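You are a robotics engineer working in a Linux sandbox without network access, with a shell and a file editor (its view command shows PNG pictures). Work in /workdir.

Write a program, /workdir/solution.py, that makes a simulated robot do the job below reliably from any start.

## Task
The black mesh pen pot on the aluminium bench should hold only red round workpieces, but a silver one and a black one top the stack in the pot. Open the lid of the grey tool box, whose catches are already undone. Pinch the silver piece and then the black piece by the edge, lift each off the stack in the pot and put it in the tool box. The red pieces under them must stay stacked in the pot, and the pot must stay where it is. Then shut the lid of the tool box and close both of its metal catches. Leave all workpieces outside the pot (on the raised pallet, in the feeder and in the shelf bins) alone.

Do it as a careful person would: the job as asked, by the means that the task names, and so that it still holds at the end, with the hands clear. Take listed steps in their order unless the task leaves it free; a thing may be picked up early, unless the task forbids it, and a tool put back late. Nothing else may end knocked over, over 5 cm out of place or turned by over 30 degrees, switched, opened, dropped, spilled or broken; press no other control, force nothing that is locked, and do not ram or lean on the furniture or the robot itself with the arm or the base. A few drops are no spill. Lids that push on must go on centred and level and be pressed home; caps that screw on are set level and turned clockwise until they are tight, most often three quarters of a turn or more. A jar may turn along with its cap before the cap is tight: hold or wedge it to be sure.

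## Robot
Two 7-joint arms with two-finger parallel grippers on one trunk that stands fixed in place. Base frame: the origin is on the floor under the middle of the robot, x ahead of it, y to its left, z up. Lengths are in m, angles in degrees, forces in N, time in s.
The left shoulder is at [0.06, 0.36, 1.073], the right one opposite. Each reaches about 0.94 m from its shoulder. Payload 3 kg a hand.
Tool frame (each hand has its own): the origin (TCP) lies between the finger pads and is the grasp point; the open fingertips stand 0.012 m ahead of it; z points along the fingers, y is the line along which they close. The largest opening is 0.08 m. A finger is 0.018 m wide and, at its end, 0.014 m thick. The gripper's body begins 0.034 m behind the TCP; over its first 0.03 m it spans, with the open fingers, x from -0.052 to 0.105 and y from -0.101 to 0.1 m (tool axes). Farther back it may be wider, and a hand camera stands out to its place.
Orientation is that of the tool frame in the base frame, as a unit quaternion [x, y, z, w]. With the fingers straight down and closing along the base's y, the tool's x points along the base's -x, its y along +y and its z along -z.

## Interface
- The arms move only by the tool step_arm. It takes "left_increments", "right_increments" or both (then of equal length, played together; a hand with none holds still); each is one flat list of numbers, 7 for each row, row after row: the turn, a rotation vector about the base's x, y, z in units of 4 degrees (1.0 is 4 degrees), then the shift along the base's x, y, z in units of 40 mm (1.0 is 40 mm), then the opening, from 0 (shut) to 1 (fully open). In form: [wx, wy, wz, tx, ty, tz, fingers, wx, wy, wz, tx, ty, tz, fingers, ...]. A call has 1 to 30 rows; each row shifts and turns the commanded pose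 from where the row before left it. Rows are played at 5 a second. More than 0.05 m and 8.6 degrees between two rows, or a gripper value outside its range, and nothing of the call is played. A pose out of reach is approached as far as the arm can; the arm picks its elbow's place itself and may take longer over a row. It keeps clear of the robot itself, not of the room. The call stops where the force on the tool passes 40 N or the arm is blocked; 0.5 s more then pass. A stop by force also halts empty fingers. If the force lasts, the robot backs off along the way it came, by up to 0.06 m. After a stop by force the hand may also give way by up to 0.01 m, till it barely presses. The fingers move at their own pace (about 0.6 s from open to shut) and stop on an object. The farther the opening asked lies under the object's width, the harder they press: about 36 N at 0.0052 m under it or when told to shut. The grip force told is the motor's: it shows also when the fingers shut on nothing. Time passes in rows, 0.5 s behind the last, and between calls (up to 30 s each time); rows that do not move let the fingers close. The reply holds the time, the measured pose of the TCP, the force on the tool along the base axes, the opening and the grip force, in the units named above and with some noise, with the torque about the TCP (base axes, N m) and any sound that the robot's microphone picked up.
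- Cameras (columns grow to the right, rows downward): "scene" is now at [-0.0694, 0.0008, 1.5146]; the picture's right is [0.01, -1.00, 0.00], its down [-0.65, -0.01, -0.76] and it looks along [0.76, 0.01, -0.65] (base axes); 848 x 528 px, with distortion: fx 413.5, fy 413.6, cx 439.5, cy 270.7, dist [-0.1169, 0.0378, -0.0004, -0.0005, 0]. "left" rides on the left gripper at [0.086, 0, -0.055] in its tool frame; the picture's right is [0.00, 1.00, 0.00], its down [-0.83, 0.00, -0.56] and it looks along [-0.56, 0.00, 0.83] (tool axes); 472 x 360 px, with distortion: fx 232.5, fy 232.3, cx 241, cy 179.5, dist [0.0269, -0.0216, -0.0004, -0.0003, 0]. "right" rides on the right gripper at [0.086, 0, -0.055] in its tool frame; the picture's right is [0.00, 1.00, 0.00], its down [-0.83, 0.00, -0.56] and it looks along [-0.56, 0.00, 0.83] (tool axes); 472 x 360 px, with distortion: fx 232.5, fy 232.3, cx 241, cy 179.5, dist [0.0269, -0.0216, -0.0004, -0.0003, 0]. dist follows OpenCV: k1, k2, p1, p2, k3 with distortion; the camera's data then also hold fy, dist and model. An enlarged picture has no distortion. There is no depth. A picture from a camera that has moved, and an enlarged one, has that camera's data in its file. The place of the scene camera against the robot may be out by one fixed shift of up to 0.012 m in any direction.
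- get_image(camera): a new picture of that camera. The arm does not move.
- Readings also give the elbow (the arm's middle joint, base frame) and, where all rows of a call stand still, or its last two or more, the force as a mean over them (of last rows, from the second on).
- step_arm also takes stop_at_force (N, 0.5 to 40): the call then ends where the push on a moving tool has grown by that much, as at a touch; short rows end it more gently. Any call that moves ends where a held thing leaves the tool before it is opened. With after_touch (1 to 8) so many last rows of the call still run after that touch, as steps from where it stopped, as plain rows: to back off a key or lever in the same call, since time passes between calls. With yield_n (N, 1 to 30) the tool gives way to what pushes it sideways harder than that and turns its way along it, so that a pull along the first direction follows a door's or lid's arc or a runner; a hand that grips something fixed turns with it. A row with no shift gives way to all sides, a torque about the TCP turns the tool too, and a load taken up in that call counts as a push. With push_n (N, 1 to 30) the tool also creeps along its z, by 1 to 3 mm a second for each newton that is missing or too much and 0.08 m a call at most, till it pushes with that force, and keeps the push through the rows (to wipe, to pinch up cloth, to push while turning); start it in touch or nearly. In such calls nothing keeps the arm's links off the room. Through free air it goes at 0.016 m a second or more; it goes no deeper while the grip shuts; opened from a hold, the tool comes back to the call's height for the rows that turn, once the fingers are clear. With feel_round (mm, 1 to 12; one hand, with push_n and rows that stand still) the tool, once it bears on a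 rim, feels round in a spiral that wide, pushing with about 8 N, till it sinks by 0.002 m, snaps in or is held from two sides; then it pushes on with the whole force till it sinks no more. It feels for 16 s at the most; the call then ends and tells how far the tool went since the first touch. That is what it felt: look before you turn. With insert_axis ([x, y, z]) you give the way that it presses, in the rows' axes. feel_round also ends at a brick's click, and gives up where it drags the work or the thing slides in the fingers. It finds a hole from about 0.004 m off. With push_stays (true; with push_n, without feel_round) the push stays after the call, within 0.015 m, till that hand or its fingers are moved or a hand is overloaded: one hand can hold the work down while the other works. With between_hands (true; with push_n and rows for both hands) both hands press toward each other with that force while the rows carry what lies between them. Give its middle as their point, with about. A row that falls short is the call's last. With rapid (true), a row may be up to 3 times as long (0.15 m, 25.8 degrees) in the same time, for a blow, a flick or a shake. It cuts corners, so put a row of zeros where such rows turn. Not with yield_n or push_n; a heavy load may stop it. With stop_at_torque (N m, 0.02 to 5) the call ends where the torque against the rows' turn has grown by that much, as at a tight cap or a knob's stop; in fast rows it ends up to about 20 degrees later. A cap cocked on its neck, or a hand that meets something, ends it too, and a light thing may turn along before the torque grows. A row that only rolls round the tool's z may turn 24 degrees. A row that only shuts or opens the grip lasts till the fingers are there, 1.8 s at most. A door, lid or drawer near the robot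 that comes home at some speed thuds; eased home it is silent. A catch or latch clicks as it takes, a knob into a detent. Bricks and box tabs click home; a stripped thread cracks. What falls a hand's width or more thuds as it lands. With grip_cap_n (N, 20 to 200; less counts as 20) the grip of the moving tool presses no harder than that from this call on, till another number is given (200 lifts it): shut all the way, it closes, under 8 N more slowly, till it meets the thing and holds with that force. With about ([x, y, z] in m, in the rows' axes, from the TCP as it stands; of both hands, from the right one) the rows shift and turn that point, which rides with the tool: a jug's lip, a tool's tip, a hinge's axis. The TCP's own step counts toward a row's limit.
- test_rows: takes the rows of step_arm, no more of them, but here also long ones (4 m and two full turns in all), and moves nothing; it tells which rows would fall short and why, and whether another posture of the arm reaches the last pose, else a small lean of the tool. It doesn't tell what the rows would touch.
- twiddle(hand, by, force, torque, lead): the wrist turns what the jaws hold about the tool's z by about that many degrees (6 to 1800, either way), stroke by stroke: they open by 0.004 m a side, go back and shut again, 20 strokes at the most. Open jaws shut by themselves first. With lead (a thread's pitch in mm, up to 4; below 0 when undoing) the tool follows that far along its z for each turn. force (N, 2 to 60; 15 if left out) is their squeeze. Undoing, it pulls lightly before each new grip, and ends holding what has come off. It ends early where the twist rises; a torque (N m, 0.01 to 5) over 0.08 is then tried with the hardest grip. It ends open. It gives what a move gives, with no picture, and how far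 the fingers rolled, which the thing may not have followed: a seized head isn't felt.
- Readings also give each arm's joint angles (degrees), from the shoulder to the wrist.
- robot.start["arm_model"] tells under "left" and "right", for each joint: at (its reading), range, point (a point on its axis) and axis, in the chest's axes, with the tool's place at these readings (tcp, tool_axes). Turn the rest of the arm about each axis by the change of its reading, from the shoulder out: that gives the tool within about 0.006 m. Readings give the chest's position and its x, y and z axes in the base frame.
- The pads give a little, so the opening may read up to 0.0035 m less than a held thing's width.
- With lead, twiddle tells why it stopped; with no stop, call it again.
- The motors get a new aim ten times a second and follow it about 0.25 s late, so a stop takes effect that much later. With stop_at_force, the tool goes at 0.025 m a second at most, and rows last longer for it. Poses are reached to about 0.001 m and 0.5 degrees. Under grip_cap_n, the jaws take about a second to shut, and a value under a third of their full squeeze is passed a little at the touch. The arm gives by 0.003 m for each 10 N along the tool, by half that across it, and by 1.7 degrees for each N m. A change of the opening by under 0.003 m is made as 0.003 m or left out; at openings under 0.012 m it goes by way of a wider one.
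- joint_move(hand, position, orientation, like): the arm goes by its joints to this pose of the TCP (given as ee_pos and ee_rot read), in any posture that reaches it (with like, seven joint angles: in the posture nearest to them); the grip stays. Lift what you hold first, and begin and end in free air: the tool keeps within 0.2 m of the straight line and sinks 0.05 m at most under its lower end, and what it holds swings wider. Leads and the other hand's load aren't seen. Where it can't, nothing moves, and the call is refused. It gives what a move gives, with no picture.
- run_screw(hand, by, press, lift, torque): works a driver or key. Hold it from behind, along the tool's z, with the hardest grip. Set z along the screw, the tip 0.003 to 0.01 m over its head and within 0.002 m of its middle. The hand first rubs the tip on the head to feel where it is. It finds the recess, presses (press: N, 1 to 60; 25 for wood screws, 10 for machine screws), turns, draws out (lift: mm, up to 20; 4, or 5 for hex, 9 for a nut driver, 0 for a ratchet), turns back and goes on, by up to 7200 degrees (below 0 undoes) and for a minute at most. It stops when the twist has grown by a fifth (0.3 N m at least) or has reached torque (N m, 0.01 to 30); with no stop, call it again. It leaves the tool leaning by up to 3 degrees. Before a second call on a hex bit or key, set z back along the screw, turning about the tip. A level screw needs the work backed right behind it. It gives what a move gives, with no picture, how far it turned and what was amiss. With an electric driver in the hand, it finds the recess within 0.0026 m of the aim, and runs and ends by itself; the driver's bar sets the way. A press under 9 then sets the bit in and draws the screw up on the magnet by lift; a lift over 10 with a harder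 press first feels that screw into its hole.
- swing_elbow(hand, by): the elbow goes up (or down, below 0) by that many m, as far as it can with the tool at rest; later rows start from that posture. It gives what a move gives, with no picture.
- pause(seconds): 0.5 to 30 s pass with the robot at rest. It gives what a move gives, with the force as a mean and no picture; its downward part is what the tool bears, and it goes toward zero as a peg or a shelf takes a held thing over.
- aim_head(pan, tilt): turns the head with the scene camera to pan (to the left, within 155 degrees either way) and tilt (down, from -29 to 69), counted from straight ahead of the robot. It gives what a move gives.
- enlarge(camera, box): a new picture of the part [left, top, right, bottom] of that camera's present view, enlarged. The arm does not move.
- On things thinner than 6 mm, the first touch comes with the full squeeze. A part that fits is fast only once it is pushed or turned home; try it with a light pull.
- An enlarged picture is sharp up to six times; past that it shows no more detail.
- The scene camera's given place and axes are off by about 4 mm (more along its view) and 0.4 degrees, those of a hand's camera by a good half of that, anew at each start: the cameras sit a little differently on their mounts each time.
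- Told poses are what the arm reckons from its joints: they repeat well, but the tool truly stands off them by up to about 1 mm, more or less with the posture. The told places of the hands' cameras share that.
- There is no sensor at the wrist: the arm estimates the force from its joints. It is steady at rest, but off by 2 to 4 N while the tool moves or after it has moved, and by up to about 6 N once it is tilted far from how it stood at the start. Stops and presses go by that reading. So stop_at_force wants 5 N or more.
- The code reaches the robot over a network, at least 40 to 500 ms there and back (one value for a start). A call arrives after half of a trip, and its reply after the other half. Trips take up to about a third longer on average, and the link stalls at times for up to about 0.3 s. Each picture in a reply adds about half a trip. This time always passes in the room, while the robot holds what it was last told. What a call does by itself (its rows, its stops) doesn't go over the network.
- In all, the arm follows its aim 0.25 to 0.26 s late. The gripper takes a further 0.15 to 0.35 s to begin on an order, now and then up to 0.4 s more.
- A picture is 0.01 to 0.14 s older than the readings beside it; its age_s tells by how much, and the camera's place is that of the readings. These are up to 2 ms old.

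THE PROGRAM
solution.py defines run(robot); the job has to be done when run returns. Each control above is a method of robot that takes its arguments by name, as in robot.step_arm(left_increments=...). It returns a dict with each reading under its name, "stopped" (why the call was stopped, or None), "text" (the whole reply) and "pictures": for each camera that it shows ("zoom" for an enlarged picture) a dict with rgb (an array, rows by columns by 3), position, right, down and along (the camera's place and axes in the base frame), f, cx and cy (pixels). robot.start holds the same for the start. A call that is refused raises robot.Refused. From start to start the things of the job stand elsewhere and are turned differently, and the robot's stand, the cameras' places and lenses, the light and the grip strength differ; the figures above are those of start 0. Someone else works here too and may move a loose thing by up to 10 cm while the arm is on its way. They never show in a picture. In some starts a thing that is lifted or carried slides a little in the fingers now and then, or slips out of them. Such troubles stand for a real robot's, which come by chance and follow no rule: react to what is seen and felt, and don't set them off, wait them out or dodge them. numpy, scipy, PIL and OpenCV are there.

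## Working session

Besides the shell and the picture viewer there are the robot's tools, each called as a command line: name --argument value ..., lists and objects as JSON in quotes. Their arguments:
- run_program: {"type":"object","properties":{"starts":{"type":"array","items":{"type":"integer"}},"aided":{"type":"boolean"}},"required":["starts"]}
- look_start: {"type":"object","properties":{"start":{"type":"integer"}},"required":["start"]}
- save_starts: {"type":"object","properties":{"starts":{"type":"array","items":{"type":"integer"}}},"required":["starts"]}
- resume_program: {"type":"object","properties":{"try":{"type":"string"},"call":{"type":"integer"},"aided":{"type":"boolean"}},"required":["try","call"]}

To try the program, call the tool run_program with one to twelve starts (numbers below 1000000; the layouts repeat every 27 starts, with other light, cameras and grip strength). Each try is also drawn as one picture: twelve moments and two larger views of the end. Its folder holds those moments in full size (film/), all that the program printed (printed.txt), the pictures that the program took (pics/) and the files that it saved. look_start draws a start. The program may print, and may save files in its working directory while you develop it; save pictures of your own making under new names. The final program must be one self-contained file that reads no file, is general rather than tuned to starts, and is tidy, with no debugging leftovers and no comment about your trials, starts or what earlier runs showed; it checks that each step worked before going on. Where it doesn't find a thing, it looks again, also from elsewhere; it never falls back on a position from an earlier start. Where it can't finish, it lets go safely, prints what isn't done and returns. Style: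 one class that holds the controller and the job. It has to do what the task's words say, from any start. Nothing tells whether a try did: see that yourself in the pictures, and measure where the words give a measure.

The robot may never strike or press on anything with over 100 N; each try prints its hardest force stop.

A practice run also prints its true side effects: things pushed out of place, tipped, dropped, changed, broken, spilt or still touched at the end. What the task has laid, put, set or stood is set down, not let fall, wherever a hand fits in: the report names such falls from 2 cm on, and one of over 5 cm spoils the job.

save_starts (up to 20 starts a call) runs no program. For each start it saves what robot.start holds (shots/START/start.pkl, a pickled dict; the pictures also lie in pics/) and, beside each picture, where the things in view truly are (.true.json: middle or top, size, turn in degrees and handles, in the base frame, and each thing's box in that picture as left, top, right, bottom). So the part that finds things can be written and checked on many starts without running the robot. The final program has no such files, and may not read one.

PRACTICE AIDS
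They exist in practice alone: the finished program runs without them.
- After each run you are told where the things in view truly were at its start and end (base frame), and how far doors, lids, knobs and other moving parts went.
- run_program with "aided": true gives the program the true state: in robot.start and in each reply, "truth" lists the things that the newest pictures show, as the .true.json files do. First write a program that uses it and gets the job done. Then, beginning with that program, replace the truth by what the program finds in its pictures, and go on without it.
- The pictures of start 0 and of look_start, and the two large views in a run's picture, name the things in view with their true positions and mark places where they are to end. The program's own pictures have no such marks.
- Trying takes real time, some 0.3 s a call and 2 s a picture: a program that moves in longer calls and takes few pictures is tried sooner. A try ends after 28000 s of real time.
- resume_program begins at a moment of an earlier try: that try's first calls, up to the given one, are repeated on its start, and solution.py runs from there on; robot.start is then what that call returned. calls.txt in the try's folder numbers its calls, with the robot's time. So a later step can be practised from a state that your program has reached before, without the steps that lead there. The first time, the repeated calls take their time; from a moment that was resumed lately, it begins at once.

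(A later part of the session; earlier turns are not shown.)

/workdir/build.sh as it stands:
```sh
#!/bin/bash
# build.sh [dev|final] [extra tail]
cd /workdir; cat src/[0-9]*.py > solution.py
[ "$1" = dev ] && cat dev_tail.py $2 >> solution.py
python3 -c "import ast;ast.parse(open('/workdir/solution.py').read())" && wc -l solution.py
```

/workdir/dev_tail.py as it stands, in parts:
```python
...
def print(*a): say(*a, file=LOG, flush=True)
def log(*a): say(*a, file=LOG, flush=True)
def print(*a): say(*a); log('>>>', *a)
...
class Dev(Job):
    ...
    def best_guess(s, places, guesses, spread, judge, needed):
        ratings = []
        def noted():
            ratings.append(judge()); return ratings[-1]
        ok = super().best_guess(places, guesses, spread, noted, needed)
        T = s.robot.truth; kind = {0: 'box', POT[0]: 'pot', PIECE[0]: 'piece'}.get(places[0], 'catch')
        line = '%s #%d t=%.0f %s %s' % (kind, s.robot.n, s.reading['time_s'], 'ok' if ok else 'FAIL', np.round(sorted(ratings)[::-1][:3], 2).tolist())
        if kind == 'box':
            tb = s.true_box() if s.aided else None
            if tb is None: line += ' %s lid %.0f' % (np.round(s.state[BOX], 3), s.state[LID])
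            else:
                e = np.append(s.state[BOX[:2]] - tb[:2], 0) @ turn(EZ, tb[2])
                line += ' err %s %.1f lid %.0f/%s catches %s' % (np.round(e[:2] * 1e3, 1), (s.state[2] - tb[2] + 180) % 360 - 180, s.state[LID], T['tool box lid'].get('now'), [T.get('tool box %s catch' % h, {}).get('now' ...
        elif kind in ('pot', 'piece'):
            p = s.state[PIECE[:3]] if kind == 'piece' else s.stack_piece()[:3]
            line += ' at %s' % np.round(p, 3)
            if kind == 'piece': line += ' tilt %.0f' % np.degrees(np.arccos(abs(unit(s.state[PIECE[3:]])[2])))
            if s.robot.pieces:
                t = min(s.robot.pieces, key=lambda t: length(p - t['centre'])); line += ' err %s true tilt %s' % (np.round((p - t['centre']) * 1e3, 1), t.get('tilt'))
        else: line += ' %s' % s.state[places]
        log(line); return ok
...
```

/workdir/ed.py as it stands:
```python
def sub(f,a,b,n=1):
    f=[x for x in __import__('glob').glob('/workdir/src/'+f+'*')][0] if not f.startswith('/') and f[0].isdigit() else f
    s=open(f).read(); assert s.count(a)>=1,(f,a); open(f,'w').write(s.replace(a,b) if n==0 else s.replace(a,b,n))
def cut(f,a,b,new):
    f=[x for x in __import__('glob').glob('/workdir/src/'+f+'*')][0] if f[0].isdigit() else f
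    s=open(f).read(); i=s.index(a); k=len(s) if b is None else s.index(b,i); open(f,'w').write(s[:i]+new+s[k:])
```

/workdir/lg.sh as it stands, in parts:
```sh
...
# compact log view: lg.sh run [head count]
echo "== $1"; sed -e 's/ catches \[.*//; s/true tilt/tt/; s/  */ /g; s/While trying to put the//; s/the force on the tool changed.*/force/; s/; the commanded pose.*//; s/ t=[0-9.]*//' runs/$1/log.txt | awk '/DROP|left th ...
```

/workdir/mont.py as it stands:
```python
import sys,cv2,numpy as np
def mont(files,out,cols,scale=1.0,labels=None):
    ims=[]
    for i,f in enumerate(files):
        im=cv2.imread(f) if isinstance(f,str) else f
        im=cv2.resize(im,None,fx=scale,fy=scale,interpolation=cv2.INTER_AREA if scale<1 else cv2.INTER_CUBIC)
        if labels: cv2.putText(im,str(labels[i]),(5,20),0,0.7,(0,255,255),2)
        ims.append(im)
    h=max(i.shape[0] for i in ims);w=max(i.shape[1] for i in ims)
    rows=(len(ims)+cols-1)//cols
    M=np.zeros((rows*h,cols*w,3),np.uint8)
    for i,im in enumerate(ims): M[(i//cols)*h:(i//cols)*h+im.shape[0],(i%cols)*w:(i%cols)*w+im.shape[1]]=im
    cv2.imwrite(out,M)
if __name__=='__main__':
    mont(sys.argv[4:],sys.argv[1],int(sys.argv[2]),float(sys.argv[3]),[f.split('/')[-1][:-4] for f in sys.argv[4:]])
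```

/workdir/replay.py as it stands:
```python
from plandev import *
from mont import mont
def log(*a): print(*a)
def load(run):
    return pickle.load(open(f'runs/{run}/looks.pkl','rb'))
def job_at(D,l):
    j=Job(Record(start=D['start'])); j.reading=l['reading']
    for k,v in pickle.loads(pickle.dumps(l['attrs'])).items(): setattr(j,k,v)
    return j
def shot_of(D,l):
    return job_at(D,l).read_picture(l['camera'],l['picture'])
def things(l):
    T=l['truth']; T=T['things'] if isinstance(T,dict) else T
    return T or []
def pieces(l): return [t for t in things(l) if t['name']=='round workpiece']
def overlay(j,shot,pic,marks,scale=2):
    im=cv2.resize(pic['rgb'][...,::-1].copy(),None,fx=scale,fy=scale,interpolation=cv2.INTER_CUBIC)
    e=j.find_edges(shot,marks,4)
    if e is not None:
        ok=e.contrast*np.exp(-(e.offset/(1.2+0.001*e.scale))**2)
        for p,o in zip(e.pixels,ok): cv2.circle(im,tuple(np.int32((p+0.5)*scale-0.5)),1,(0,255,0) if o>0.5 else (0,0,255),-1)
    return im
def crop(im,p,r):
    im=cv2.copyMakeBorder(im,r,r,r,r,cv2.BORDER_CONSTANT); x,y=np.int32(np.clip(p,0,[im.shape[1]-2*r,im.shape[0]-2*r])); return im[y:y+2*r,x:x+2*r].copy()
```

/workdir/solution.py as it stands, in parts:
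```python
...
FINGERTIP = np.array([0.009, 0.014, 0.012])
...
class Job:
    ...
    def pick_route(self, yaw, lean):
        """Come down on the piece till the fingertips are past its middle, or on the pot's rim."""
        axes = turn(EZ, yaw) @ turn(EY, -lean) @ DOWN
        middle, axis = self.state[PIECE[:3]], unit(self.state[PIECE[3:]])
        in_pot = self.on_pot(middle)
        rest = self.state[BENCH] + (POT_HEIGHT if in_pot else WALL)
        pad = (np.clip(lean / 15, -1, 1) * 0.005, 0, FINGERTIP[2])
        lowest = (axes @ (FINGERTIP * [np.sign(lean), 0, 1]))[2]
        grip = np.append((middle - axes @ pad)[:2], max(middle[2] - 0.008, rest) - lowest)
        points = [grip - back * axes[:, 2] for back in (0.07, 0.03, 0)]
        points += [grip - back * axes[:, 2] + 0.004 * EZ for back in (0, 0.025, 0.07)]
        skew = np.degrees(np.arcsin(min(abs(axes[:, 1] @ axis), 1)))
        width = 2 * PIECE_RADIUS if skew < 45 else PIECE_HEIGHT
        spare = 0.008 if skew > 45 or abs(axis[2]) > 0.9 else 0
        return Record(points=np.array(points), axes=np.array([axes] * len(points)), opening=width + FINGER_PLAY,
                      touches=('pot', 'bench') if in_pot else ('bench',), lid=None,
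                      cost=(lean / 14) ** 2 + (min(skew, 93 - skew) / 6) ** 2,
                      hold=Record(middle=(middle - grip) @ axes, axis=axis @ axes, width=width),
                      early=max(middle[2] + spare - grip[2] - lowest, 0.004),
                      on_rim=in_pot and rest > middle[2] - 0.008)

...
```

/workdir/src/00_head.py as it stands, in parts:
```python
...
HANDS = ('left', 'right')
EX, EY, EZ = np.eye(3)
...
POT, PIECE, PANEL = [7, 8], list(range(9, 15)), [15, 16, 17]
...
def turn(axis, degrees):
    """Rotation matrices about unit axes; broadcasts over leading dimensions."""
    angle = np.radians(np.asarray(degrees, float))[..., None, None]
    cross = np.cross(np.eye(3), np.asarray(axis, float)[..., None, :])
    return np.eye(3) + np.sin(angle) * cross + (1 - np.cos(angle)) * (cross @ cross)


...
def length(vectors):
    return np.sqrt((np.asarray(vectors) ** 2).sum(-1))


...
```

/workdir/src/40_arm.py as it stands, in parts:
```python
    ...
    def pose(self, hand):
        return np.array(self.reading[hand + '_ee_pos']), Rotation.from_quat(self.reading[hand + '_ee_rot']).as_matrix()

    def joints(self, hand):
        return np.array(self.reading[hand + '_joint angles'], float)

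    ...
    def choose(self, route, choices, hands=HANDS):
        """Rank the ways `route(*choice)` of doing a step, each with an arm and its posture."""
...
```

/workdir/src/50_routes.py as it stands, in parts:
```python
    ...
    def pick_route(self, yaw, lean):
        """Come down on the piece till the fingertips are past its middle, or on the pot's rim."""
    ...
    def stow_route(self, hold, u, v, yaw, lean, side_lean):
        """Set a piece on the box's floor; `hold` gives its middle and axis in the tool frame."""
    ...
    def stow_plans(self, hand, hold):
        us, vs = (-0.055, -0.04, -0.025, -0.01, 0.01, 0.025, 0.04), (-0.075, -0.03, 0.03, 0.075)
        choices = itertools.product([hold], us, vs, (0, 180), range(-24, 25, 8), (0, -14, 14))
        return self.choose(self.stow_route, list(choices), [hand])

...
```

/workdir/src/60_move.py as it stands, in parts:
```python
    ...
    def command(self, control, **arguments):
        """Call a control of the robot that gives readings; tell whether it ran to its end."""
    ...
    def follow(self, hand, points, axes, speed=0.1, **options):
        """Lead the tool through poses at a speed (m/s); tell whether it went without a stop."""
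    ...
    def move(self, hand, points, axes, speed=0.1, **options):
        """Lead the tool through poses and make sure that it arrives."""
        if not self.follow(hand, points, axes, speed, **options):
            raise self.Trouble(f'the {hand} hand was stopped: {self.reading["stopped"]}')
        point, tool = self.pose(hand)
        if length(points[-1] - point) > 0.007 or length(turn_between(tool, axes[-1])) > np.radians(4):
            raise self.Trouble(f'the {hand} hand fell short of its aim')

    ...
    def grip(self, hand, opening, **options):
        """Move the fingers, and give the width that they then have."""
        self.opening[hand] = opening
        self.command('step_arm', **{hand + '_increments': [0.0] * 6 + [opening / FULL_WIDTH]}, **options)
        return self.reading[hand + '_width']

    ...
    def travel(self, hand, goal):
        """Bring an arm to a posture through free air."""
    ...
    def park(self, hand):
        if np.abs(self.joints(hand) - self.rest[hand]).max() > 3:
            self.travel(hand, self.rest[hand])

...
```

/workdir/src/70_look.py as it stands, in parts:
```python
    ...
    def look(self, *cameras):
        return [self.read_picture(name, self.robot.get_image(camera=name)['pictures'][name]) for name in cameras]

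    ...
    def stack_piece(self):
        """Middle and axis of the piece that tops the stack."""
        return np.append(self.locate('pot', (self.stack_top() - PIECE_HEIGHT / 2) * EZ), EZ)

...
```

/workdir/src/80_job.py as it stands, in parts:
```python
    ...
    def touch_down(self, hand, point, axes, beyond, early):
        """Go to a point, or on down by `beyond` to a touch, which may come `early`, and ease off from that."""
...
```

run_program --starts '[124,133,123,122]' --aided true

```text
start 124: the program ran to its end; ended at 265 s after 165 calls; force stops 0; side effects: none; picture: runs/027_start124/film.png
truly, at the start (base frame, m): tool box lid middle [0.475, -0.123, 0.946], turned to -0.0 degrees (shut 0.0, open 105.0); round workpiece middle [0.48, 0.21, 0.897], turned -90.0 degrees; tool box middle [0.476, -0.124, 0.841], turned 149.0 degrees; round workpiece middle [0.48, 0.21, 0.874], turned -90.0 degrees; tool box left catch middle [0.529, -0.286, 0.861], turned to 100.0 degrees (shut 0.0, open 100.0); tool box right catch middle [0.644, -0.093, 0.861], turned to 100.0 degrees (shut 0.0, open 100.0); round workpiece middle [0.48, 0.21, 0.852], turned -90.0 degrees; round workpiece middle [0.48, 0.21, 0.829], turned -90.0 degrees; pen pot middle [0.48, 0.21, 0.829], turned -90.0 degrees
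truly, at the end (base frame, m): tool box lid middle [0.47, -0.12, 0.946], turned to -0.0 degrees (shut 0.0, open 105.0); tool box middle [0.472, -0.121, 0.841], turned 149.0 degrees; tool box left catch middle [0.506, -0.272, 0.901], turned to 0.0 degrees (shut 0.0, open 100.0); tool box right catch middle [0.622, -0.08, 0.901], turned to 0.0 degrees (shut 0.0, open 100.0); round workpiece middle [0.48, 0.21, 0.852], turned -90.0 degrees
truly, parts that move: tool box lid turns from 0 (shut) to 105 (open) degrees: -0 at the start, -0 to 105 on the way, -0 at the end; tool box left catch turns from 0 (shut) to 100 (open) degrees: 100 at the start, -0 to 100 on the way, 0 at the end; tool box right catch turns from 0 (shut) to 100 (open) degrees: 100 at the start, -0 to 100 on the way, 0 at the end; emergency stop button slides from 0 (shut) to 6 (open) mm: 0 at the start, 0 to 0 on the way, 0 at the end; TEST key slides from 0 (shut) to 2 (open) mm: -0 at the start, -0 to -0 on the way, -0 at the end; FEED key slides from 0 (shut) to 2 (open) mm: -0 at the start, -0 to -0 on the way, -0 at the end; main switch turns from 0 (shut) to 90 (open) degrees: 0 at the start, 0 to 0 on the way, 0 at the end; feeder pusher slides from 0 (shut) to 75 (open) mm: 0 at the start, 0 to 0 on the way, 0 at the end
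While trying to put the black piece in the box: the piece slipped from the fingers.
The job is done.

start 133: the program ran to its end; ended at 196 s after 125 calls; force stops 0; side effects: none; picture: runs/027_start133/film.png
truly, at the start (base frame, m): tool box lid middle [0.634, -0.073, 0.946], turned to -0.0 degrees (shut 0.0, open 105.0); round workpiece middle [0.58, 0.26, 0.897], turned -90.0 degrees; tool box middle [0.633, -0.074, 0.841], turned 41.0 degrees; round workpiece middle [0.58, 0.26, 0.874], turned -90.0 degrees; tool box left catch middle [0.463, -0.075, 0.861], turned to 100.0 degrees (shut 0.0, open 100.0); tool box right catch middle [0.611, -0.243, 0.861], turned to 100.0 degrees (shut 0.0, open 100.0); round workpiece middle [0.58, 0.26, 0.852], turned -90.0 degrees
truly, at the end (base frame, m): tool box lid middle [0.638, -0.069, 0.946], turned to -0.0 degrees (shut 0.0, open 105.0); tool box middle [0.637, -0.07, 0.841], turned 42.0 degrees; tool box left catch middle [0.482, -0.059, 0.901], turned to 0.0 degrees (shut 0.0, open 100.0); tool box right catch middle [0.632, -0.225, 0.901], turned to 0.0 degrees (shut 0.0, open 100.0); round workpiece middle [0.58, 0.26, 0.852], turned -90.0 degrees
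truly, parts that move: tool box lid turns from 0 (shut) to 105 (open) degrees: -0 at the start, -0 to 105 on the way, -0 at the end; tool box left catch turns from 0 (shut) to 100 (open) degrees: 100 at the start, -0 to 100 on the way, 0 at the end; tool box right catch turns from 0 (shut) to 100 (open) degrees: 100 at the start, -0 to 100 on the way, 0 at the end; emergency stop button slides from 0 (shut) to 6 (open) mm: 0 at the start, 0 to 0 on the way, 0 at the end; TEST key slides from 0 (shut) to 2 (open) mm: -0 at the start, -0 to -0 on the way, -0 at the end; main switch turns from 0 (shut) to 90 (open) degrees: 0 at the start, 0 to 0 on the way, 0 at the end; top bench drawer unit drawer slides from 0 (shut) to 455 (open) mm: 0 at the start, 0 to 0 on the way, 0 at the end; FEED key slides from 0 (shut) to 2 (open) mm: -0 at the start, -0 to -0 on the way, -0 at the end
The job is done.

start 123: the program ran to its end; ended at 288 s after 191 calls; force stops 0; side effects: none; picture: runs/027_start123/film.png
truly, at the start (base frame, m): tool box lid middle [0.581, -0.008, 0.946], turned to -0.0 degrees (shut 0.0, open 105.0); round workpiece middle [0.53, 0.26, 0.897], turned -90.0 degrees; tool box middle [0.582, -0.009, 0.841], turned 133.0 degrees; round workpiece middle [0.53, 0.26, 0.874], turned -90.0 degrees; tool box left catch middle [0.588, -0.179, 0.861], turned to 100.0 degrees (shut 0.0, open 100.0); tool box right catch middle [0.751, -0.025, 0.861], turned to 100.0 degrees (shut 0.0, open 100.0); round workpiece middle [0.53, 0.26, 0.852], turned -90.0 degrees
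truly, at the end (base frame, m): tool box lid middle [0.575, 0.0, 0.946], turned to -0.0 degrees (shut 0.0, open 105.0); round workpiece middle [0.553, -0.078, 0.795], turned -85.0 degrees; tool box middle [0.576, -0.001, 0.841], turned 133.0 degrees; round workpiece middle [0.558, 0.005, 0.795], turned 89.0 degrees; tool box left catch middle [0.569, -0.156, 0.901], turned to 0.0 degrees (shut 0.0, open 100.0); tool box right catch middle [0.732, -0.002, 0.901], turned to 0.0 degrees (shut 0.0, open 100.0); round workpiece middle [0.53, 0.26, 0.852], turned -90.0 degrees
truly, parts that move: tool box lid turns from 0 (shut) to 105 (open) degrees: -0 at the start, -0 to 105 on the way, -0 at the end; tool box left catch turns from 0 (shut) to 100 (open) degrees: 100 at the start, -0 to 100 on the way, 0 at the end; tool box right catch turns from 0 (shut) to 100 (open) degrees: 100 at the start, -0 to 100 on the way, 0 at the end; emergency stop button slides from 0 (shut) to 6 (open) mm: 0 at the start, 0 to 0 on the way, 0 at the end; TEST key slides from 0 (shut) to 2 (open) mm: -0 at the start, -0 to -0 on the way, -0 at the end; FEED key slides from 0 (shut) to 2 (open) mm: -0 at the start, -0 to -0 on the way, -0 at the end; main switch turns from 0 (shut) to 90 (open) degrees: 0 at the start, 0 to 0 on the way, 0 at the end; feeder pusher slides from 0 (shut) to 75 (open) mm: 0 at the start, 0 to 0 on the way, 0 at the end
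While trying to put the black piece in the box: the piece slipped from the fingers.
While trying to put the black piece in the box: no free path for the arm.
While trying to put the black piece in the box: the black piece is not where it was expected.
The job is done.

start 122: the program ran to its end; ended at 219 s after 122 calls; force stops 0; side effects: none; picture: runs/027_start122/film.png
truly, at the start (base frame, m): tool box lid middle [0.48, -0.176, 0.946], turned to -0.0 degrees (shut 0.0, open 105.0); round workpiece middle [0.48, 0.16, 0.897], turned -90.0 degrees; tool box middle [0.478, -0.177, 0.841], turned 23.0 degrees; round workpiece middle [0.48, 0.16, 0.874], turned -90.0 degrees; tool box left catch middle [0.317, -0.123, 0.861], turned to 100.0 degrees (shut 0.0, open 100.0); tool box right catch middle [0.404, -0.33, 0.861], turned to 100.0 degrees (shut 0.0, open 100.0); round workpiece middle [0.48, 0.16, 0.852], turned -90.0 degrees
truly, at the end (base frame, m): tool box lid middle [0.486, -0.17, 0.946], turned to -0.0 degrees (shut 0.0, open 105.0); tool box middle [0.484, -0.171, 0.841], turned 23.0 degrees; tool box left catch middle [0.342, -0.11, 0.901], turned to 0.0 degrees (shut 0.0, open 100.0); tool box right catch middle [0.429, -0.316, 0.901], turned to 0.0 degrees (shut 0.0, open 100.0); round workpiece middle [0.48, 0.16, 0.852], turned -90.0 degrees
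truly, parts that move: tool box lid turns from 0 (shut) to 105 (open) degrees: -0 at the start, -0 to 105 on the way, -0 at the end; tool box left catch turns from 0 (shut) to 100 (open) degrees: 100 at the start, -0 to 100 on the way, 0 at the end; tool box right catch turns from 0 (shut) to 100 (open) degrees: 100 at the start, -0 to 100 on the way, 0 at the end; main switch turns from 0 (shut) to 90 (open) degrees: 0 at the start, 0 to 0 on the way, 0 at the end; FEED key slides from 0 (shut) to 2 (open) mm: -0 at the start, -0 to -0 on the way, -0 at the end; TEST key slides from 0 (shut) to 2 (open) mm: -0 at the start, -0 to -0 on the way, -0 at the end; emergency stop button slides from 0 (shut) to 6 (open) mm: 0 at the start, 0 to 0 on the way, 0 at the end; top bench drawer unit drawer slides from 0 (shut) to 455 (open) mm: 0 at the start, 0 to 0 on the way, 0 at the end
The job is done.
```

```bash
cd /workdir && for s in 124 123; do echo == $s; grep -v '^box\|travel post\|^pot' runs/027_start$s/log.txt | sed -e 's/  */ /g; s/the force on the tool changed.*/force/; s/; the commanded pose.*//; s/true tilt/tt/' | awk '/PLAN pick/{n++} n>=2' | awk '/PLAN lid/{exit} 1' | cut -c1-140; done
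```

```text
== 124
PLAN pick_route right cost 10.5 [110.0, -24.0] 
piece #67 t=114 ok [0.66] at [0.481 0.211 0.874] tilt 1 err [ 0.8 0.6 -0.1] tt 0
piece #70 t=116 ok [0.75] at [0.48 0.211 0.874] tilt 0 err [ 0.3 0.6 -0.3] tt 0
 #72 step_arm t=120.3 stopped in row 9 (right hand): force
 follow #72 touch_down take_piece off [ 0.4 -0.3 2.2] [ 0.1 -0. 0.2] F [-0.7, 0.6, 1.7] z 0.8928
 grip #74 0.0389 29.1 at [0.4804, 0.2109, 0.893]
piece #76 t=125 ok [0.77, 0.73, 0.73] at [0.47 0.238 0.939] tilt 0 err [-0.1 1.5 -3.2] tt 0
 HOLD [-9.5 -0.6 19.8] slid 2.5
PLAN stow_route right cost 2.9 [-0.025, -0.03, 180.0, -8.0, 0.0] 
 REFUSED 80 joint_move it found no way there; nothing moved
piece #85 t=135 ok [0.61, 0.55, 0.54] at [ 0.517 -0.113 0.948] tilt 16 err [ 0.9 -0.8 -1.6] tt 14
 HOLD [-7.7 -0.7 20.7] slid 0.9
 #86 step_arm t=138.4 heard: thud / stopped in row 7 (right hand): the held thing left the tool
 grip #87 0.0 22.9 at [0.5127, -0.1092, 0.9119]
>>> While trying to put the black piece in the box: the piece slipped from the fingers.
 inspect [ 0.51 -0.106 0.795] 0.08 1
piece #101 t=157 ok [0.65, 0.61, 0.41] at [ 0.522 -0.113 0.793] tilt 1 err [ 0. 0.8 -2.3] tt 0
piece #104 t=164 ok [0.72, 0.55, 0.51] at [ 0.521 -0.114 0.794] tilt 0 err [-0.7 -0.3 -1.3] tt 0
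PLAN pick_route right cost 6.7 [352.711, 8.0] 
piece #110 t=175 ok [0.79] at [ 0.523 -0.114 0.794] tilt 1 err [ 1. -0.3 -1.3] tt 0
piece #114 t=178 ok [0.72] at [ 0.523 -0.114 0.794] tilt 2 err [ 1. -0.3 -1. ] tt 0
 grip #117 0.0394 29.1 at [0.5244, -0.1146, 0.7995]
piece #119 t=185 ok [0.72, 0.7, 0.64] at [ 0.514 -0.113 0.867] tilt 2 err [ 2.2 0.3 -1.1] tt 0
 HOLD [1.4 0.6 5.4] slid 0.5
PLAN stow_route right cost 3.0 [-0.025, -0.075, 180.0, 0.0, 0.0] 
piece #122 t=188 ok [0.68, 0.65, 0.39] at [ 0.533 -0.07 0.947] tilt 7 err [ 1.4 -1.1 -1.1] tt 8
 HOLD [1.9 0.1 5.4] slid -0.0
 #124 step_arm t=194.7 stopped in row 7 (right hand): force
 follow #124 touch_down set_down off [0.1 1.1 3.8] [-0.2 0.1 0. ] F [-0.5, 0.2, 0.7] z 0.8016
piece #128 t=199 ok [0.7, 0.44, 0.38] at [ 0.536 -0.069 0.794] tilt 1 err [ 0.7 -1.1 -1.4] tt 0
== 123
PLAN pick_route right cost 12.1 [320.0, 24.0] 
piece #69 t=108 ok [0.64] at [0.53 0.259 0.874] tilt 1 err [-0.3 -0.9 -0.1] tt 0
piece #73 t=111 ok [0.63] at [0.529 0.259 0.874] tilt 1 err [-1.1 -0.6 0. ] tt 0
 #75 step_arm t=114.4 stopped in row 8 (right hand): force
 follow #75 touch_down take_piece off [-0.5 0.6 2.6] [ 0.1 0.1 -0.2] F [-0.2, 1.4, 1.4] z 0.8931
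 grip #77 0.0386 40.8 at [0.5281, 0.2606, 0.8937]
piece #79 t=119 ok [0.64, 0.63, 0.63] at [0.507 0.276 0.94 ] tilt 0 err [-2.1 -0. -0.8] tt 0
 HOLD [ 7. -1.2 18.8] slid 1.8
PLAN stow_route right cost 3.0 [0.04, -0.075, 0.0, 16.0, 0.0] 
piece #88 t=132 ok [0.53, 0.52, 0.49] at [0.617 0.067 0.944] tilt 9 err [ 0.4 2.7 -1.1] tt 8
 HOLD [ 4.4 -1.7 20.8] slid 2.0
 #89 step_arm t=134.4 heard: thud / stopped in row 5 (right hand): the held thing left the tool
 grip #90 0.0 23.5 at [0.6147, 0.0646, 0.9289]
>>> While trying to put the black piece in the box: the piece slipped from the fingers.
>>> While trying to put the black piece in the box: no free path for the arm.
 inspect [0.958 0.342 0.795] 0.035 1
piece #111 t=157 FAIL [0.3, 0.29, 0.28] at [0.617 0.067 0.944] tilt 9 err [ -5.5 6.7 148.9] tt 0
 inspect [0.614 0.062 0.795] 0.08 1
piece #114 t=163 ok [0.69, 0.68, 0.47] at [0.621 0.06 0.793] tilt 1 err [-2.3 -0.2 -1.8] tt 0
piece #119 t=175 ok [0.71, 0.54, 0.5] at [0.623 0.059 0.795] tilt 1 err [-0.5 -0.8 -0.4] tt 0
PLAN pick_route right cost 6.6 [98.592, 8.0] 
piece #129 t=192 FAIL [0.06] at [0.623 0.059 0.795] tilt 1 err [61.5 58.2 -0.4] tt 0
>>> While trying to put the black piece in the box: the black piece is not where it was expected.
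 inspect [0.622 0.062 0.795] 0.08 1
piece #145 t=210 ok [0.61, 0.57, 0.38] at [ 0.562 -0. 0.793] tilt 1 err [ 0.5 -1.1 -2.1] tt 0
piece #148 t=216 ok [0.62, 0.51, 0.5] at [0.561 0. 0.793] tilt 0 err [ 0.5 -1. -1.9] tt 0
```

```bash
cd /workdir && export OMP_NUM_THREADS=1 && cat > creep.py <<'EOF'
from replay import *
import glob,os
for d in sorted(glob.glob('runs/0*')):
    run=d[5:]
    if not any(run.startswith(a) for a in sys.argv[1:]) or not os.path.exists(d+'/looks.pkl'): continue
    try: D=load(run)
    except Exception as e: continue
    out=[];last=None
    for l in D['looks']:
        h=l['camera']
        if h=='scene' or not l['attrs']['held'][h] or not l['truth']: continue
        r=l['reading']; p=np.array(r[h+'_ee_pos']); R=Rotation.from_quat(r[h+'_ee_rot']).as_matrix()
        P=pieces(l)
        if not P: continue
        t=min(P,key=lambda t:length(p-t['centre'])); m=(np.array(t['centre'])-p)@R*1e3
        if length(m)>40 or m[2]<12: continue
        lean=np.degrees(np.arccos(-R[2,2]))
        out.append('t%.0f L%.0f tt%s x%.1f z%.1f F%.0f'%(r['time_s'],lean,t.get('tilt'),m[0],m[2],r[h+'_grasp_force']))
    if out: print(run,' | '.join(out))
EOF
python3 creep.py 016 017 018 020 021 022 023 024 027 | cut -c1-200
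```

```text
016_start15 t116 L24 tt1 x7.7 z15.8 F38 | t129 L16 tt4 x8.0 z18.0 F37
018_start6 t124 L0 tt1 x-0.1 z17.4 F27
018_start7 t101 L0 tt0 x1.3 z15.7 F24
020_start106 t119 L8 tt0 x4.6 z16.9 F27 | t131 L0 tt8 x5.4 z16.6 F27
020_start108 t113 L8 tt1 x2.2 z17.3 F21 | t121 L8 tt0 x2.4 z16.1 F20
021_start0 t508 L0 tt8 x1.3 z17.1 F36 | t596 L16 tt10 x10.3 z15.0 F36 | t603 L0 tt7 x10.5 z16.1 F36
021_start1 t248 L0 tt0 x1.8 z15.1 F34 | t327 L0 tt16 x-0.3 z17.0 F34 | t336 L0 tt17 x-1.2 z16.7 F34
021_start14 t222 L0 tt0 x0.1 z15.4 F40 | t290 L0 tt0 x0.7 z16.1 F40 | t297 L0 tt0 x-0.0 z17.7 F41
021_start4 t211 L0 tt5 x1.1 z12.3 F30
021_start9 t220 L0 tt0 x1.5 z17.4 F38 | t294 L0 tt1 x0.7 z16.6 F38 | t299 L0 tt0 x2.3 z16.4 F38
022_start10 t289 L0 tt0 x1.0 z16.2 F32
022_start12 t240 L8 tt0 x5.6 z17.3 F43 | t341 L8 tt90 x-4.1 z12.1 F43
022_start19 t271 L0 tt0 x0.2 z15.5 F28
022_start7 t206 L0 tt1 x0.6 z15.8 F24
023_start0 t122 L8 tt0 x2.7 z16.9 F36 | t130 L8 tt0 x2.5 z16.8 F36
023_start14 t153 L8 tt0 x4.2 z16.9 F40 | t163 L0 tt7 x4.4 z22.5 F40
023_start3 t118 L24 tt0 x7.5 z16.9 F22
023_start7 t122 L0 tt0 x0.8 z15.8 F24 | t127 Lnan tt0 x1.2 z16.0 F24
024_start0 t107 L0 tt0 x0.2 z16.0 F36 | t122 L15 tt15 x0.4 z16.0 F36 | t138 L15 tt15 x-0.0 z15.9 F36 | t158 L15 tt15 x0.2 z15.2 F36
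027_start122 t121 L8 tt0 x2.2 z16.7 F40 | t130 L0 tt8 x2.5 z16.7 F40
027_start123 t119 L24 tt0 x5.2 z18.7 F41 | t132 L16 tt8 x5.7 z19.3 F41
027_start124 t125 L24 tt0 x-6.9 z17.4 F29 | t135 L8 tt14 x-6.3 z19.3 F28
027_start133 t108 L8 tt1 x2.2 z17.5 F25 | t118 L0 tt8 x2.0 z17.3 F25/workdir/creep.py:17: RuntimeWarning: invalid value encountered in arccos
  lean=np.degrees(np.arccos(-R[2,2]))
```

```bash
cd /workdir && cat > grip_tail.py <<'EOF'


TRIALS = [(24,5,200),(24,3,200),(24,7,200),(24,0,200),(24,5,20),(24,8.5,200),(24,-3,200),(16,5,200),(16,2,200),(16,7,200),(32,7,200),(24,5,200)]
_move_piece = Dev.move_piece
def move_piece(s, colour):
    if colour == 'silver': return _move_piece(s, colour)
    s.state[PIECE] = s.stack_piece()
    plans = s.choose(s.pick_route, [(y, 24) for y in range(0, 360, 10)]); plan = plans[0]; hand = plan.hand
    s.park(HANDS[hand == 'left']); s.travel(hand, plan.path[0]); s.grip(hand, 0.056)
    def true():
        s.look(hand); p, R = s.pose(hand)
        t = min(s.robot.pieces, key=lambda t: length(p - t['centre'])); return np.array(t['centre']), (np.array(t['centre']) - p) @ R * 1e3, t.get('tilt')
    for lean, pad, cap in TRIALS:
        c, _, tilt = true()
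        if abs(c[2] - 0.874) > 0.003 or tilt: log('ABORT', c, tilt); break
        s.state[PIECE] = [*c, 0, 0, 1]
        way = s.pick_route(plan.choice[0], lean); R = way.axes[0]
        pts = way.points - ((pad / 1e3 - 0.005) * R[:, 0]) * [1, 1, 0]
        s.move(hand, pts[1:2], way.axes[1:2]); s.touch_down(hand, pts[2], R, 0.002, way.early)
        w = s.grip(hand, 0, grip_cap_n=cap); p0 = s.pose(hand)[0]; out = [true()]
        s.move(hand, [p0 + 0.012 * EZ], [R], speed=0.05); out.append(true())
        for k in range(2):
            s.follow(hand, [p0 + 0.03 * EZ, p0 + 0.012 * EZ] * 3, [turn(EZ, 12) @ R, R] * 3, speed=0.1); s.command('pause', seconds=4); out.append(true())
        log('TRIAL', lean, pad, cap, 'w %.1f' % (w * 1e3), ' | '.join('%.1f %.1f tt%s' % (m[0], m[2], t) for _, m, t in out), 'w %.1f' % (s.reading[hand + '_width'] * 1e3))
        c = out[-1][0]; s.move(hand, [s.pose(hand)[0] + ([*s.state[POT], 0.8748] - c) * [0, 0, 1]], [R], speed=0.02); s.grip(hand, 0.056)
        s.move(hand, pts[1:2], way.axes[1:2])
    raise SystemExit
Dev.move_piece = move_piece
EOF
./build.sh dev grip_tail.py
```

```text
1592 solution.py
```

run_program --starts '[133]' --aided true

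```text
start 133: the program ran to its end; ended at 469 s after 265 calls; force stops 0; side effects: none; picture: runs/028_start133/film.png
truly, at the start (base frame, m): tool box lid middle [0.634, -0.073, 0.946], turned to -0.0 degrees (shut 0.0, open 105.0); round workpiece middle [0.58, 0.26, 0.897], turned -90.0 degrees; tool box middle [0.633, -0.074, 0.841], turned 41.0 degrees; round workpiece middle [0.58, 0.26, 0.874], turned -90.0 degrees; tool box left catch middle [0.463, -0.075, 0.861], turned to 100.0 degrees (shut 0.0, open 100.0); tool box right catch middle [0.611, -0.243, 0.861], turned to 100.0 degrees (shut 0.0, open 100.0); round workpiece middle [0.58, 0.26, 0.852], turned -90.0 degrees
truly, at the end (base frame, m): tool box lid middle [0.763, 0.042, 0.994], turned to 105.0 degrees (shut 0.0, open 105.0); round workpiece middle [0.557, -0.041, 0.795], turned -169.0 degrees; tool box middle [0.633, -0.073, 0.841], turned 41.0 degrees; round workpiece middle [0.581, 0.255, 0.874], turned -91.0 degrees; tool box left catch middle [0.463, -0.074, 0.861], turned to 100.0 degrees (shut 0.0, open 100.0); tool box right catch middle [0.611, -0.242, 0.861], turned to 100.0 degrees (shut 0.0, open 100.0); round workpiece middle [0.584, 0.256, 0.852], turned -89.0 degrees; round workpiece middle [0.584, 0.256, 0.829], turned -89.0 degrees; pen pot middle [0.585, 0.256, 0.829], turned -89.0 degrees; round workpiece middle [0.585, 0.256, 0.807], turned -89.0 degrees; eraser middle [0.585, 0.256, 0.79], turned -89.0 degrees; sponge middle [0.8, 0.5, 0.807]; top bench drawer unit drawer middle [0.65, 0.12, 0.553], slid to 0.0 (shut 0.0, open 0.455)
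truly, parts that move: tool box lid turns from 0 (shut) to 105 (open) degrees: -0 at the start, -0 to 105 on the way, 105 at the end; tool box left catch turns from 0 (shut) to 100 (open) degrees: 100 at the start, 100 to 100 on the way, 100 at the end; tool box right catch turns from 0 (shut) to 100 (open) degrees: 100 at the start, 100 to 100 on the way, 100 at the end; emergency stop button slides from 0 (shut) to 6 (open) mm: 0 at the start, 0 to 0 on the way, 0 at the end; TEST key slides from 0 (shut) to 2 (open) mm: -0 at the start, -0 to -0 on the way, -0 at the end; main switch turns from 0 (shut) to 90 (open) degrees: 0 at the start, 0 to 0 on the way, 0 at the end; top bench drawer unit drawer slides from 0 (shut) to 455 (open) mm: 0 at the start, 0 to 0 on the way, 0 at the end; FEED key slides from 0 (shut) to 2 (open) mm: -0 at the start, -0 to -0 on the way, -0 at the end
Traceback (most recent call last):
  File "solution.py", line 1560, in run
    job.work()
    ~~~~~~~~^^
  File "solution.py", line 1445, in work
    while steps and self.attempt(*steps[0]):
                    ~~~~~~~~~~~~^^^^^^^^^^^
  File "solution.py", line 1414, in attempt
    step(*arguments)
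    ~~~~^^^^^^^^^^^^
  File "solution.py", line 1591, in move_piece
    raise SystemExit
SystemExit
```

```bash
cd /workdir && grep 'TRIAL\|ABORT\|>>>\|left the' runs/028_start133/log.txt | cut -c1-200
```

```text
TRIAL 24 5 200 w 39.0 5.4 18.6 tt0 | 6.1 17.3 tt0 | 5.5 18.4 tt1 | 6.3 18.0 tt1 w 39.0
TRIAL 24 3 200 w 39.0 3.8 19.2 tt0 | 3.9 19.3 tt0 | 3.9 19.0 tt0 | 3.2 19.1 tt0 w 39.0
TRIAL 24 7 200 w 39.0 7.9 17.4 tt0 | 7.8 16.5 tt0 | 7.3 16.6 tt1 | 7.5 16.8 tt0 w 39.0
TRIAL 24 0 200 w 38.5 2.3 20.2 tt0 | 2.0 20.4 tt1 | 2.0 20.1 tt1 | 2.1 19.8 tt1 w 38.5
TRIAL 24 5 20 w 39.3 6.7 17.8 tt0 | 7.4 17.5 tt0 | 6.6 17.1 tt0 | 6.5 17.3 tt0 w 39.3
TRIAL 24 8.5 200 w 39.0 8.6 17.4 tt0 | 8.1 16.4 tt1 | 8.1 16.5 tt0 | 7.8 16.8 tt0 w 39.0
TRIAL 24 -3 200 w 38.0 -0.4 21.1 tt0 | -0.8 20.6 tt0 | -1.1 20.5 tt0 | -0.5 20.8 tt0 w 38.2
TRIAL 16 5 200 w 39.0 4.1 18.2 tt0 | 4.3 18.2 tt0 | 4.1 17.4 tt0 | 4.3 18.1 tt0 w 39.0
TRIAL 16 2 200 w 39.0 3.4 18.0 tt0 | 3.5 17.9 tt0 | 3.9 17.9 tt0 | 3.2 17.9 tt0 w 39.0
TRIAL 16 7 200 w 39.0 7.7 16.8 tt0 | 7.3 16.4 tt0 | 7.6 16.8 tt1 | 6.9 16.7 tt0 w 39.0
TRIAL 32 7 200 w 39.0 7.9 17.9 tt0 | 7.8 17.8 tt0 | 6.8 17.6 tt0 | 7.1 17.6 tt0 w 39.0
TRIAL 24 5 200 w 39.0 6.5 17.7 tt0 | 6.5 17.7 tt0 | 6.1 17.9 tt0 | 6.3 17.7 tt0 w 39.0
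>>> Traceback (most recent call last):
```

```bash
cd /workdir && python3 - <<'EOF'
s=open('grip_tail.py').read()
s=s.replace(s[s.index('TRIALS ='):s.index('_move_piece =')],"TRIALS = [(24,5,200),(24,3,200),(24,7,200),(24,5,200),(24,7,200),(24,3,200),(24,5,20),(24,5,200)]\n")
a=s.index("        s.move(hand, [p0 + 0.012 * EZ], [R], speed=0.05)"); b=s.index("        log('TRIAL'")
s=s[:a]+'''        s.held[hand] = way.hold
        s.move(hand, pts[3:], way.axes[3:], speed=0.05); out.append(true()); q0 = s.joints(hand)
        st = [p for p in s.stow_plans(hand, way.hold) if p.choice[4] in (8, -8)][0]; sw = s.stow_route(*st.choice)
        s.travel(hand, st.path[0]); out.append(true())
        s.move(hand, sw.points[:-1], sw.axes[:-1], speed=0.06); out.append(true())
        s.move(hand, sw.points[-3::-1], sw.axes[-3::-1], speed=0.06); s.travel(hand, q0)
        s.move(hand, [pts[4], p0 + 0.008 * EZ], [R, R], speed=0.05); out.append(true()); s.held[hand] = None
'''+s[b:]
open('grip_tail2.py','w').write(s)
EOF
./build.sh dev grip_tail2.py
```

```text
1596 solution.py
```

run_program --starts '[133,124]' --aided true

```text
start 133: the program ran to its end; ended at 428 s after 292 calls; force stops 0; side effects: none; picture: runs/029_start133/film.png
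truly, at the start (base frame, m): tool box lid middle [0.634, -0.073, 0.946], turned to -0.0 degrees (shut 0.0, open 105.0); round workpiece middle [0.58, 0.26, 0.897], turned -90.0 degrees; tool box middle [0.633, -0.074, 0.841], turned 41.0 degrees; round workpiece middle [0.58, 0.26, 0.874], turned -90.0 degrees; tool box left catch middle [0.463, -0.075, 0.861], turned to 100.0 degrees (shut 0.0, open 100.0); tool box right catch middle [0.611, -0.243, 0.861], turned to 100.0 degrees (shut 0.0, open 100.0); round workpiece middle [0.58, 0.26, 0.852], turned -90.0 degrees
truly, at the end (base frame, m): tool box lid middle [0.763, 0.042, 0.994], turned to 105.0 degrees (shut 0.0, open 105.0); round workpiece middle [0.557, -0.042, 0.795], turned -168.0 degrees; tool box middle [0.633, -0.073, 0.841], turned 42.0 degrees; round workpiece middle [0.577, 0.259, 0.874], turned -90.0 degrees; tool box left catch middle [0.463, -0.074, 0.861], turned to 100.0 degrees (shut 0.0, open 100.0); tool box right catch middle [0.612, -0.242, 0.861], turned to 100.0 degrees (shut 0.0, open 100.0); round workpiece middle [0.584, 0.258, 0.852], turned -89.0 degrees; round workpiece middle [0.584, 0.258, 0.829], turned -89.0 degrees; pen pot middle [0.585, 0.258, 0.829], turned -89.0 degrees; round workpiece middle [0.584, 0.258, 0.807], turned -89.0 degrees; eraser middle [0.584, 0.258, 0.79], turned -89.0 degrees; sponge middle [0.8, 0.5, 0.807]; top bench drawer unit drawer middle [0.65, 0.12, 0.553], slid to 0.0 (shut 0.0, open 0.455)
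truly, parts that move: tool box lid turns from 0 (shut) to 105 (open) degrees: -0 at the start, -0 to 105 on the way, 105 at the end; tool box left catch turns from 0 (shut) to 100 (open) degrees: 100 at the start, 100 to 100 on the way, 100 at the end; tool box right catch turns from 0 (shut) to 100 (open) degrees: 100 at the start, 100 to 100 on the way, 100 at the end; emergency stop button slides from 0 (shut) to 6 (open) mm: 0 at the start, 0 to 0 on the way, 0 at the end; TEST key slides from 0 (shut) to 2 (open) mm: -0 at the start, -0 to -0 on the way, -0 at the end; main switch turns from 0 (shut) to 90 (open) degrees: 0 at the start, 0 to 0 on the way, 0 at the end; top bench drawer unit drawer slides from 0 (shut) to 455 (open) mm: 0 at the start, 0 to 0 on the way, 0 at the end; FEED key slides from 0 (shut) to 2 (open) mm: -0 at the start, -0 to -0 on the way, -0 at the end
Traceback (most recent call last):
  File "solution.py", line 1560, in run
    job.work()
    ~~~~~~~~^^
  File "solution.py", line 1445, in work
    while steps and self.attempt(*steps[0]):
                    ~~~~~~~~~~~~^^^^^^^^^^^
  File "solution.py", line 1414, in attempt
    step(*arguments)
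    ~~~~^^^^^^^^^^^^
  File "solution.py", line 1595, in move_piece
    raise SystemExit
SystemExit

start 124: the program ran to its end; ended at 118 s after 74 calls; force stops 0; side effects: stock black is still touched; picture: runs/029_start124/film.png
truly, at the start (base frame, m): tool box lid middle [0.475, -0.123, 0.946], turned to -0.0 degrees (shut 0.0, open 105.0); round workpiece middle [0.48, 0.21, 0.897], turned -90.0 degrees; tool box middle [0.476, -0.124, 0.841], turned 149.0 degrees; round workpiece middle [0.48, 0.21, 0.874], turned -90.0 degrees; tool box left catch middle [0.529, -0.286, 0.861], turned to 100.0 degrees (shut 0.0, open 100.0); tool box right catch middle [0.644, -0.093, 0.861], turned to 100.0 degrees (shut 0.0, open 100.0); round workpiece middle [0.48, 0.21, 0.852], turned -90.0 degrees; round workpiece middle [0.48, 0.21, 0.829], turned -90.0 degrees; pen pot middle [0.48, 0.21, 0.829], turned -90.0 degrees
truly, at the end (base frame, m): tool box lid middle [0.328, -0.034, 0.994], turned to 105.0 degrees (shut 0.0, open 105.0); round workpiece middle [0.478, -0.039, 0.795], turned -171.0 degrees; tool box middle [0.476, -0.123, 0.841], turned 149.0 degrees; round workpiece middle [0.503, 0.223, 0.942], turned -91.0 degrees; tool box left catch middle [0.528, -0.285, 0.861], turned to 100.0 degrees (shut 0.0, open 100.0); tool box right catch middle [0.644, -0.093, 0.861], turned to 100.0 degrees (shut 0.0, open 100.0); round workpiece middle [0.48, 0.209, 0.852], turned -90.0 degrees; round workpiece middle [0.48, 0.209, 0.829], turned -90.0 degrees; pen pot middle [0.481, 0.209, 0.829], turned -90.0 degrees; round workpiece middle [0.48, 0.209, 0.807], turned -90.0 degrees; eraser middle [0.48, 0.209, 0.79], turned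 -90.0 degrees; sponge middle [0.7, 0.45, 0.807]; top bench drawer unit drawer middle [0.55, 0.07, 0.553], slid to 0.0 (shut 0.0, open 0.455)
truly, parts that move: tool box lid turns from 0 (shut) to 105 (open) degrees: -0 at the start, -0 to 105 on the way, 105 at the end; tool box left catch turns from 0 (shut) to 100 (open) degrees: 100 at the start, 100 to 100 on the way, 100 at the end; tool box right catch turns from 0 (shut) to 100 (open) degrees: 100 at the start, 100 to 100 on the way, 100 at the end; emergency stop button slides from 0 (shut) to 6 (open) mm: 0 at the start, 0 to 0 on the way, 0 at the end; TEST key slides from 0 (shut) to 2 (open) mm: -0 at the start, -0 to -0 on the way, -0 at the end; FEED key slides from 0 (shut) to 2 (open) mm: -0 at the start, -0 to -0 on the way, -0 at the end; main switch turns from 0 (shut) to 90 (open) degrees: 0 at the start, 0 to 0 on the way, 0 at the end; feeder pusher slides from 0 (shut) to 75 (open) mm: 0 at the start, 0 to 0 on the way, 0 at the end
Traceback (most recent call last):
  File "solution.py", line 1560, in run
    job.work()
    ~~~~~~~~^^
  File "solution.py", line 1445, in work
    while steps and self.attempt(*steps[0]):
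                    ~~~~~~~~~~~~^^^^^^^^^^^
  File "solution.py", line 1414, in attempt
    step(*arguments)
    ~~~~^^^^^^^^^^^^
  File "solution.py", line 1587, in move_piece
    st = [p for p in s.stow_plans(hand, way.hold) if p.choice[4] in (8, -8)][0]; sw = s.stow_route(*st.choice)
         ~~~~~~~~~~~~~~~~~~~~~~~~~~~~~~~~~~~~~~~~~~~~~~~~~~~~~~~~~~~~~~~~~~~^^^
IndexError: list index out of range
```

```bash
cd /workdir && grep -h 'TRIAL\|ABORT\|>>> W\|left the\|END' runs/029_start133/log.txt runs/029_start124/log.txt | cut -c1-170
```

```text
TRIAL 24 5 200 w 39.0 6.7 17.9 tt0 | 6.4 17.0 tt0 | 6.5 17.7 tt16 | 6.6 18.4 tt16 | 6.0 18.2 tt0 w 39.0
TRIAL 24 3 200 w 38.7 3.1 19.3 tt0 | 3.2 18.7 tt0 | 3.1 19.2 tt16 | 3.0 19.1 tt16 | 2.7 19.3 tt1 w 38.5
TRIAL 24 7 200 w 39.0 8.4 17.4 tt0 | 8.7 16.7 tt0 | 7.7 17.0 tt16 | 8.3 17.0 tt16 | 8.6 16.9 tt0 w 39.0
TRIAL 24 5 200 w 39.0 5.9 18.2 tt0 | 5.9 17.4 tt1 | 6.1 18.2 tt16 | 5.6 17.9 tt16 | 5.5 18.3 tt0 w 39.0
TRIAL 24 7 200 w 39.0 8.4 17.2 tt0 | 7.8 16.2 tt1 | 8.3 17.1 tt16 | 7.9 16.7 tt16 | 7.9 16.7 tt0 w 39.0
TRIAL 24 3 200 w 39.0 4.4 18.9 tt0 | 4.5 19.1 tt0 | 4.3 18.8 tt16 | 3.5 18.4 tt16 | 3.9 19.0 tt1 w 39.0
TRIAL 24 5 20 w 39.3 5.7 18.7 tt0 | 4.8 18.4 tt0 | 4.3 18.4 tt16 | 5.2 18.1 tt16 | 4.8 18.8 tt0 w 39.3
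TRIAL 24 5 200 w 39.0 6.1 18.1 tt0 | 5.6 17.6 tt1 | 6.3 17.9 tt16 | 5.6 17.8 tt16 | 5.6 18.0 tt1 w 39.0
END t=428 calls 292 cpu 26
END t=118 calls 74 cpu 21
```

```bash
cd /workdir && python3 - <<'EOF'
import sys; sys.path.insert(0,'/workdir')
from ed import *
sub('50', "pad = (np.clip(lean / 15, -1, 1) * 0.005, 0, FINGERTIP[2])", "pad = (np.clip(lean / 24, -1, 1) * 0.007, 0, FINGERTIP[2])")
EOF
./build.sh final && tail -5 solution.py && grep -n 'log(\|info=\|truth\|pickle\|open(' solution.py; awk 'length>120' solution.py | wc -l; sed -n '/def pick_route/,/def stow_route/p' solution.py; sed -n '/def touch_down/,/def set_down/p' solution.py
```

```text
1452 solution.py
        print('Not done: ' + '; '.join(step[0] for step in steps) + '.' if steps else 'The job is done.')


def run(robot):
    Job(robot).work()
309:        shade = np.log(cv2.GaussianBlur(rgb.mean(2), (0, 0), 0.8) + 25)
0
    def pick_route(self, yaw, lean):
        """Come down on the piece till the fingertips are past its middle, or on the pot's rim."""
        axes = turn(EZ, yaw) @ turn(EY, -lean) @ DOWN
        middle, axis = self.state[PIECE[:3]], unit(self.state[PIECE[3:]])
        in_pot = self.on_pot(middle)
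        rest = self.state[BENCH] + (POT_HEIGHT if in_pot else WALL)
        pad = (np.clip(lean / 24, -1, 1) * 0.007, 0, FINGERTIP[2])
        lowest = (axes @ (FINGERTIP * [np.sign(lean), 0, 1]))[2]
        grip = np.append((middle - axes @ pad)[:2], max(middle[2] - 0.008, rest) - lowest)
        points = [grip - back * axes[:, 2] for back in (0.07, 0.03, 0)]
        points += [grip - back * axes[:, 2] + 0.004 * EZ for back in (0, 0.025, 0.07)]
        skew = np.degrees(np.arcsin(min(abs(axes[:, 1] @ axis), 1)))
        width = 2 * PIECE_RADIUS if skew < 45 else PIECE_HEIGHT
        spare = 0.008 if skew > 45 or abs(axis[2]) > 0.9 else 0
        return Record(points=np.array(points), axes=np.array([axes] * len(points)), opening=width + FINGER_PLAY,
                      touches=('pot', 'bench') if in_pot else ('bench',), lid=None,
                      cost=(lean / 14) ** 2 + (min(skew, 93 - skew) / 6) ** 2,
                      hold=Record(middle=(middle - grip) @ axes, axis=axis @ axes, width=width),
                      early=max(middle[2] + spare - grip[2] - lowest, 0.004),
                      on_rim=in_pot and rest > middle[2] - 0.008)

    def stow_route(self, hold, u, v, yaw, lean, side_lean):
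    def touch_down(self, hand, point, axes, beyond, early):
        """Go to a point, or on down by `beyond` to a touch, which may come `early`, and ease off from that."""
        aim = point - beyond * EZ
        for _ in range(4):
            before = self.pose(hand)[0]
            arrived = self.follow(hand, [aim], [axes], speed=0.02, stop_at_force=6)
            here = self.pose(hand)[0]
            if arrived or length(here - point) < 0.004 or length(here - before) < 0.002:
                break
        if not arrived and length(here - point) > early:
            raise self.Trouble(f'the {hand} hand met something on its way down')
        if beyond or not arrived:
            pressed = max(here[2] - aim[2], 0) if arrived else 0
            self.move(hand, [here + (pressed + 0.0005) * EZ], [axes])

    def set_down(self, hand, points, axes):
```

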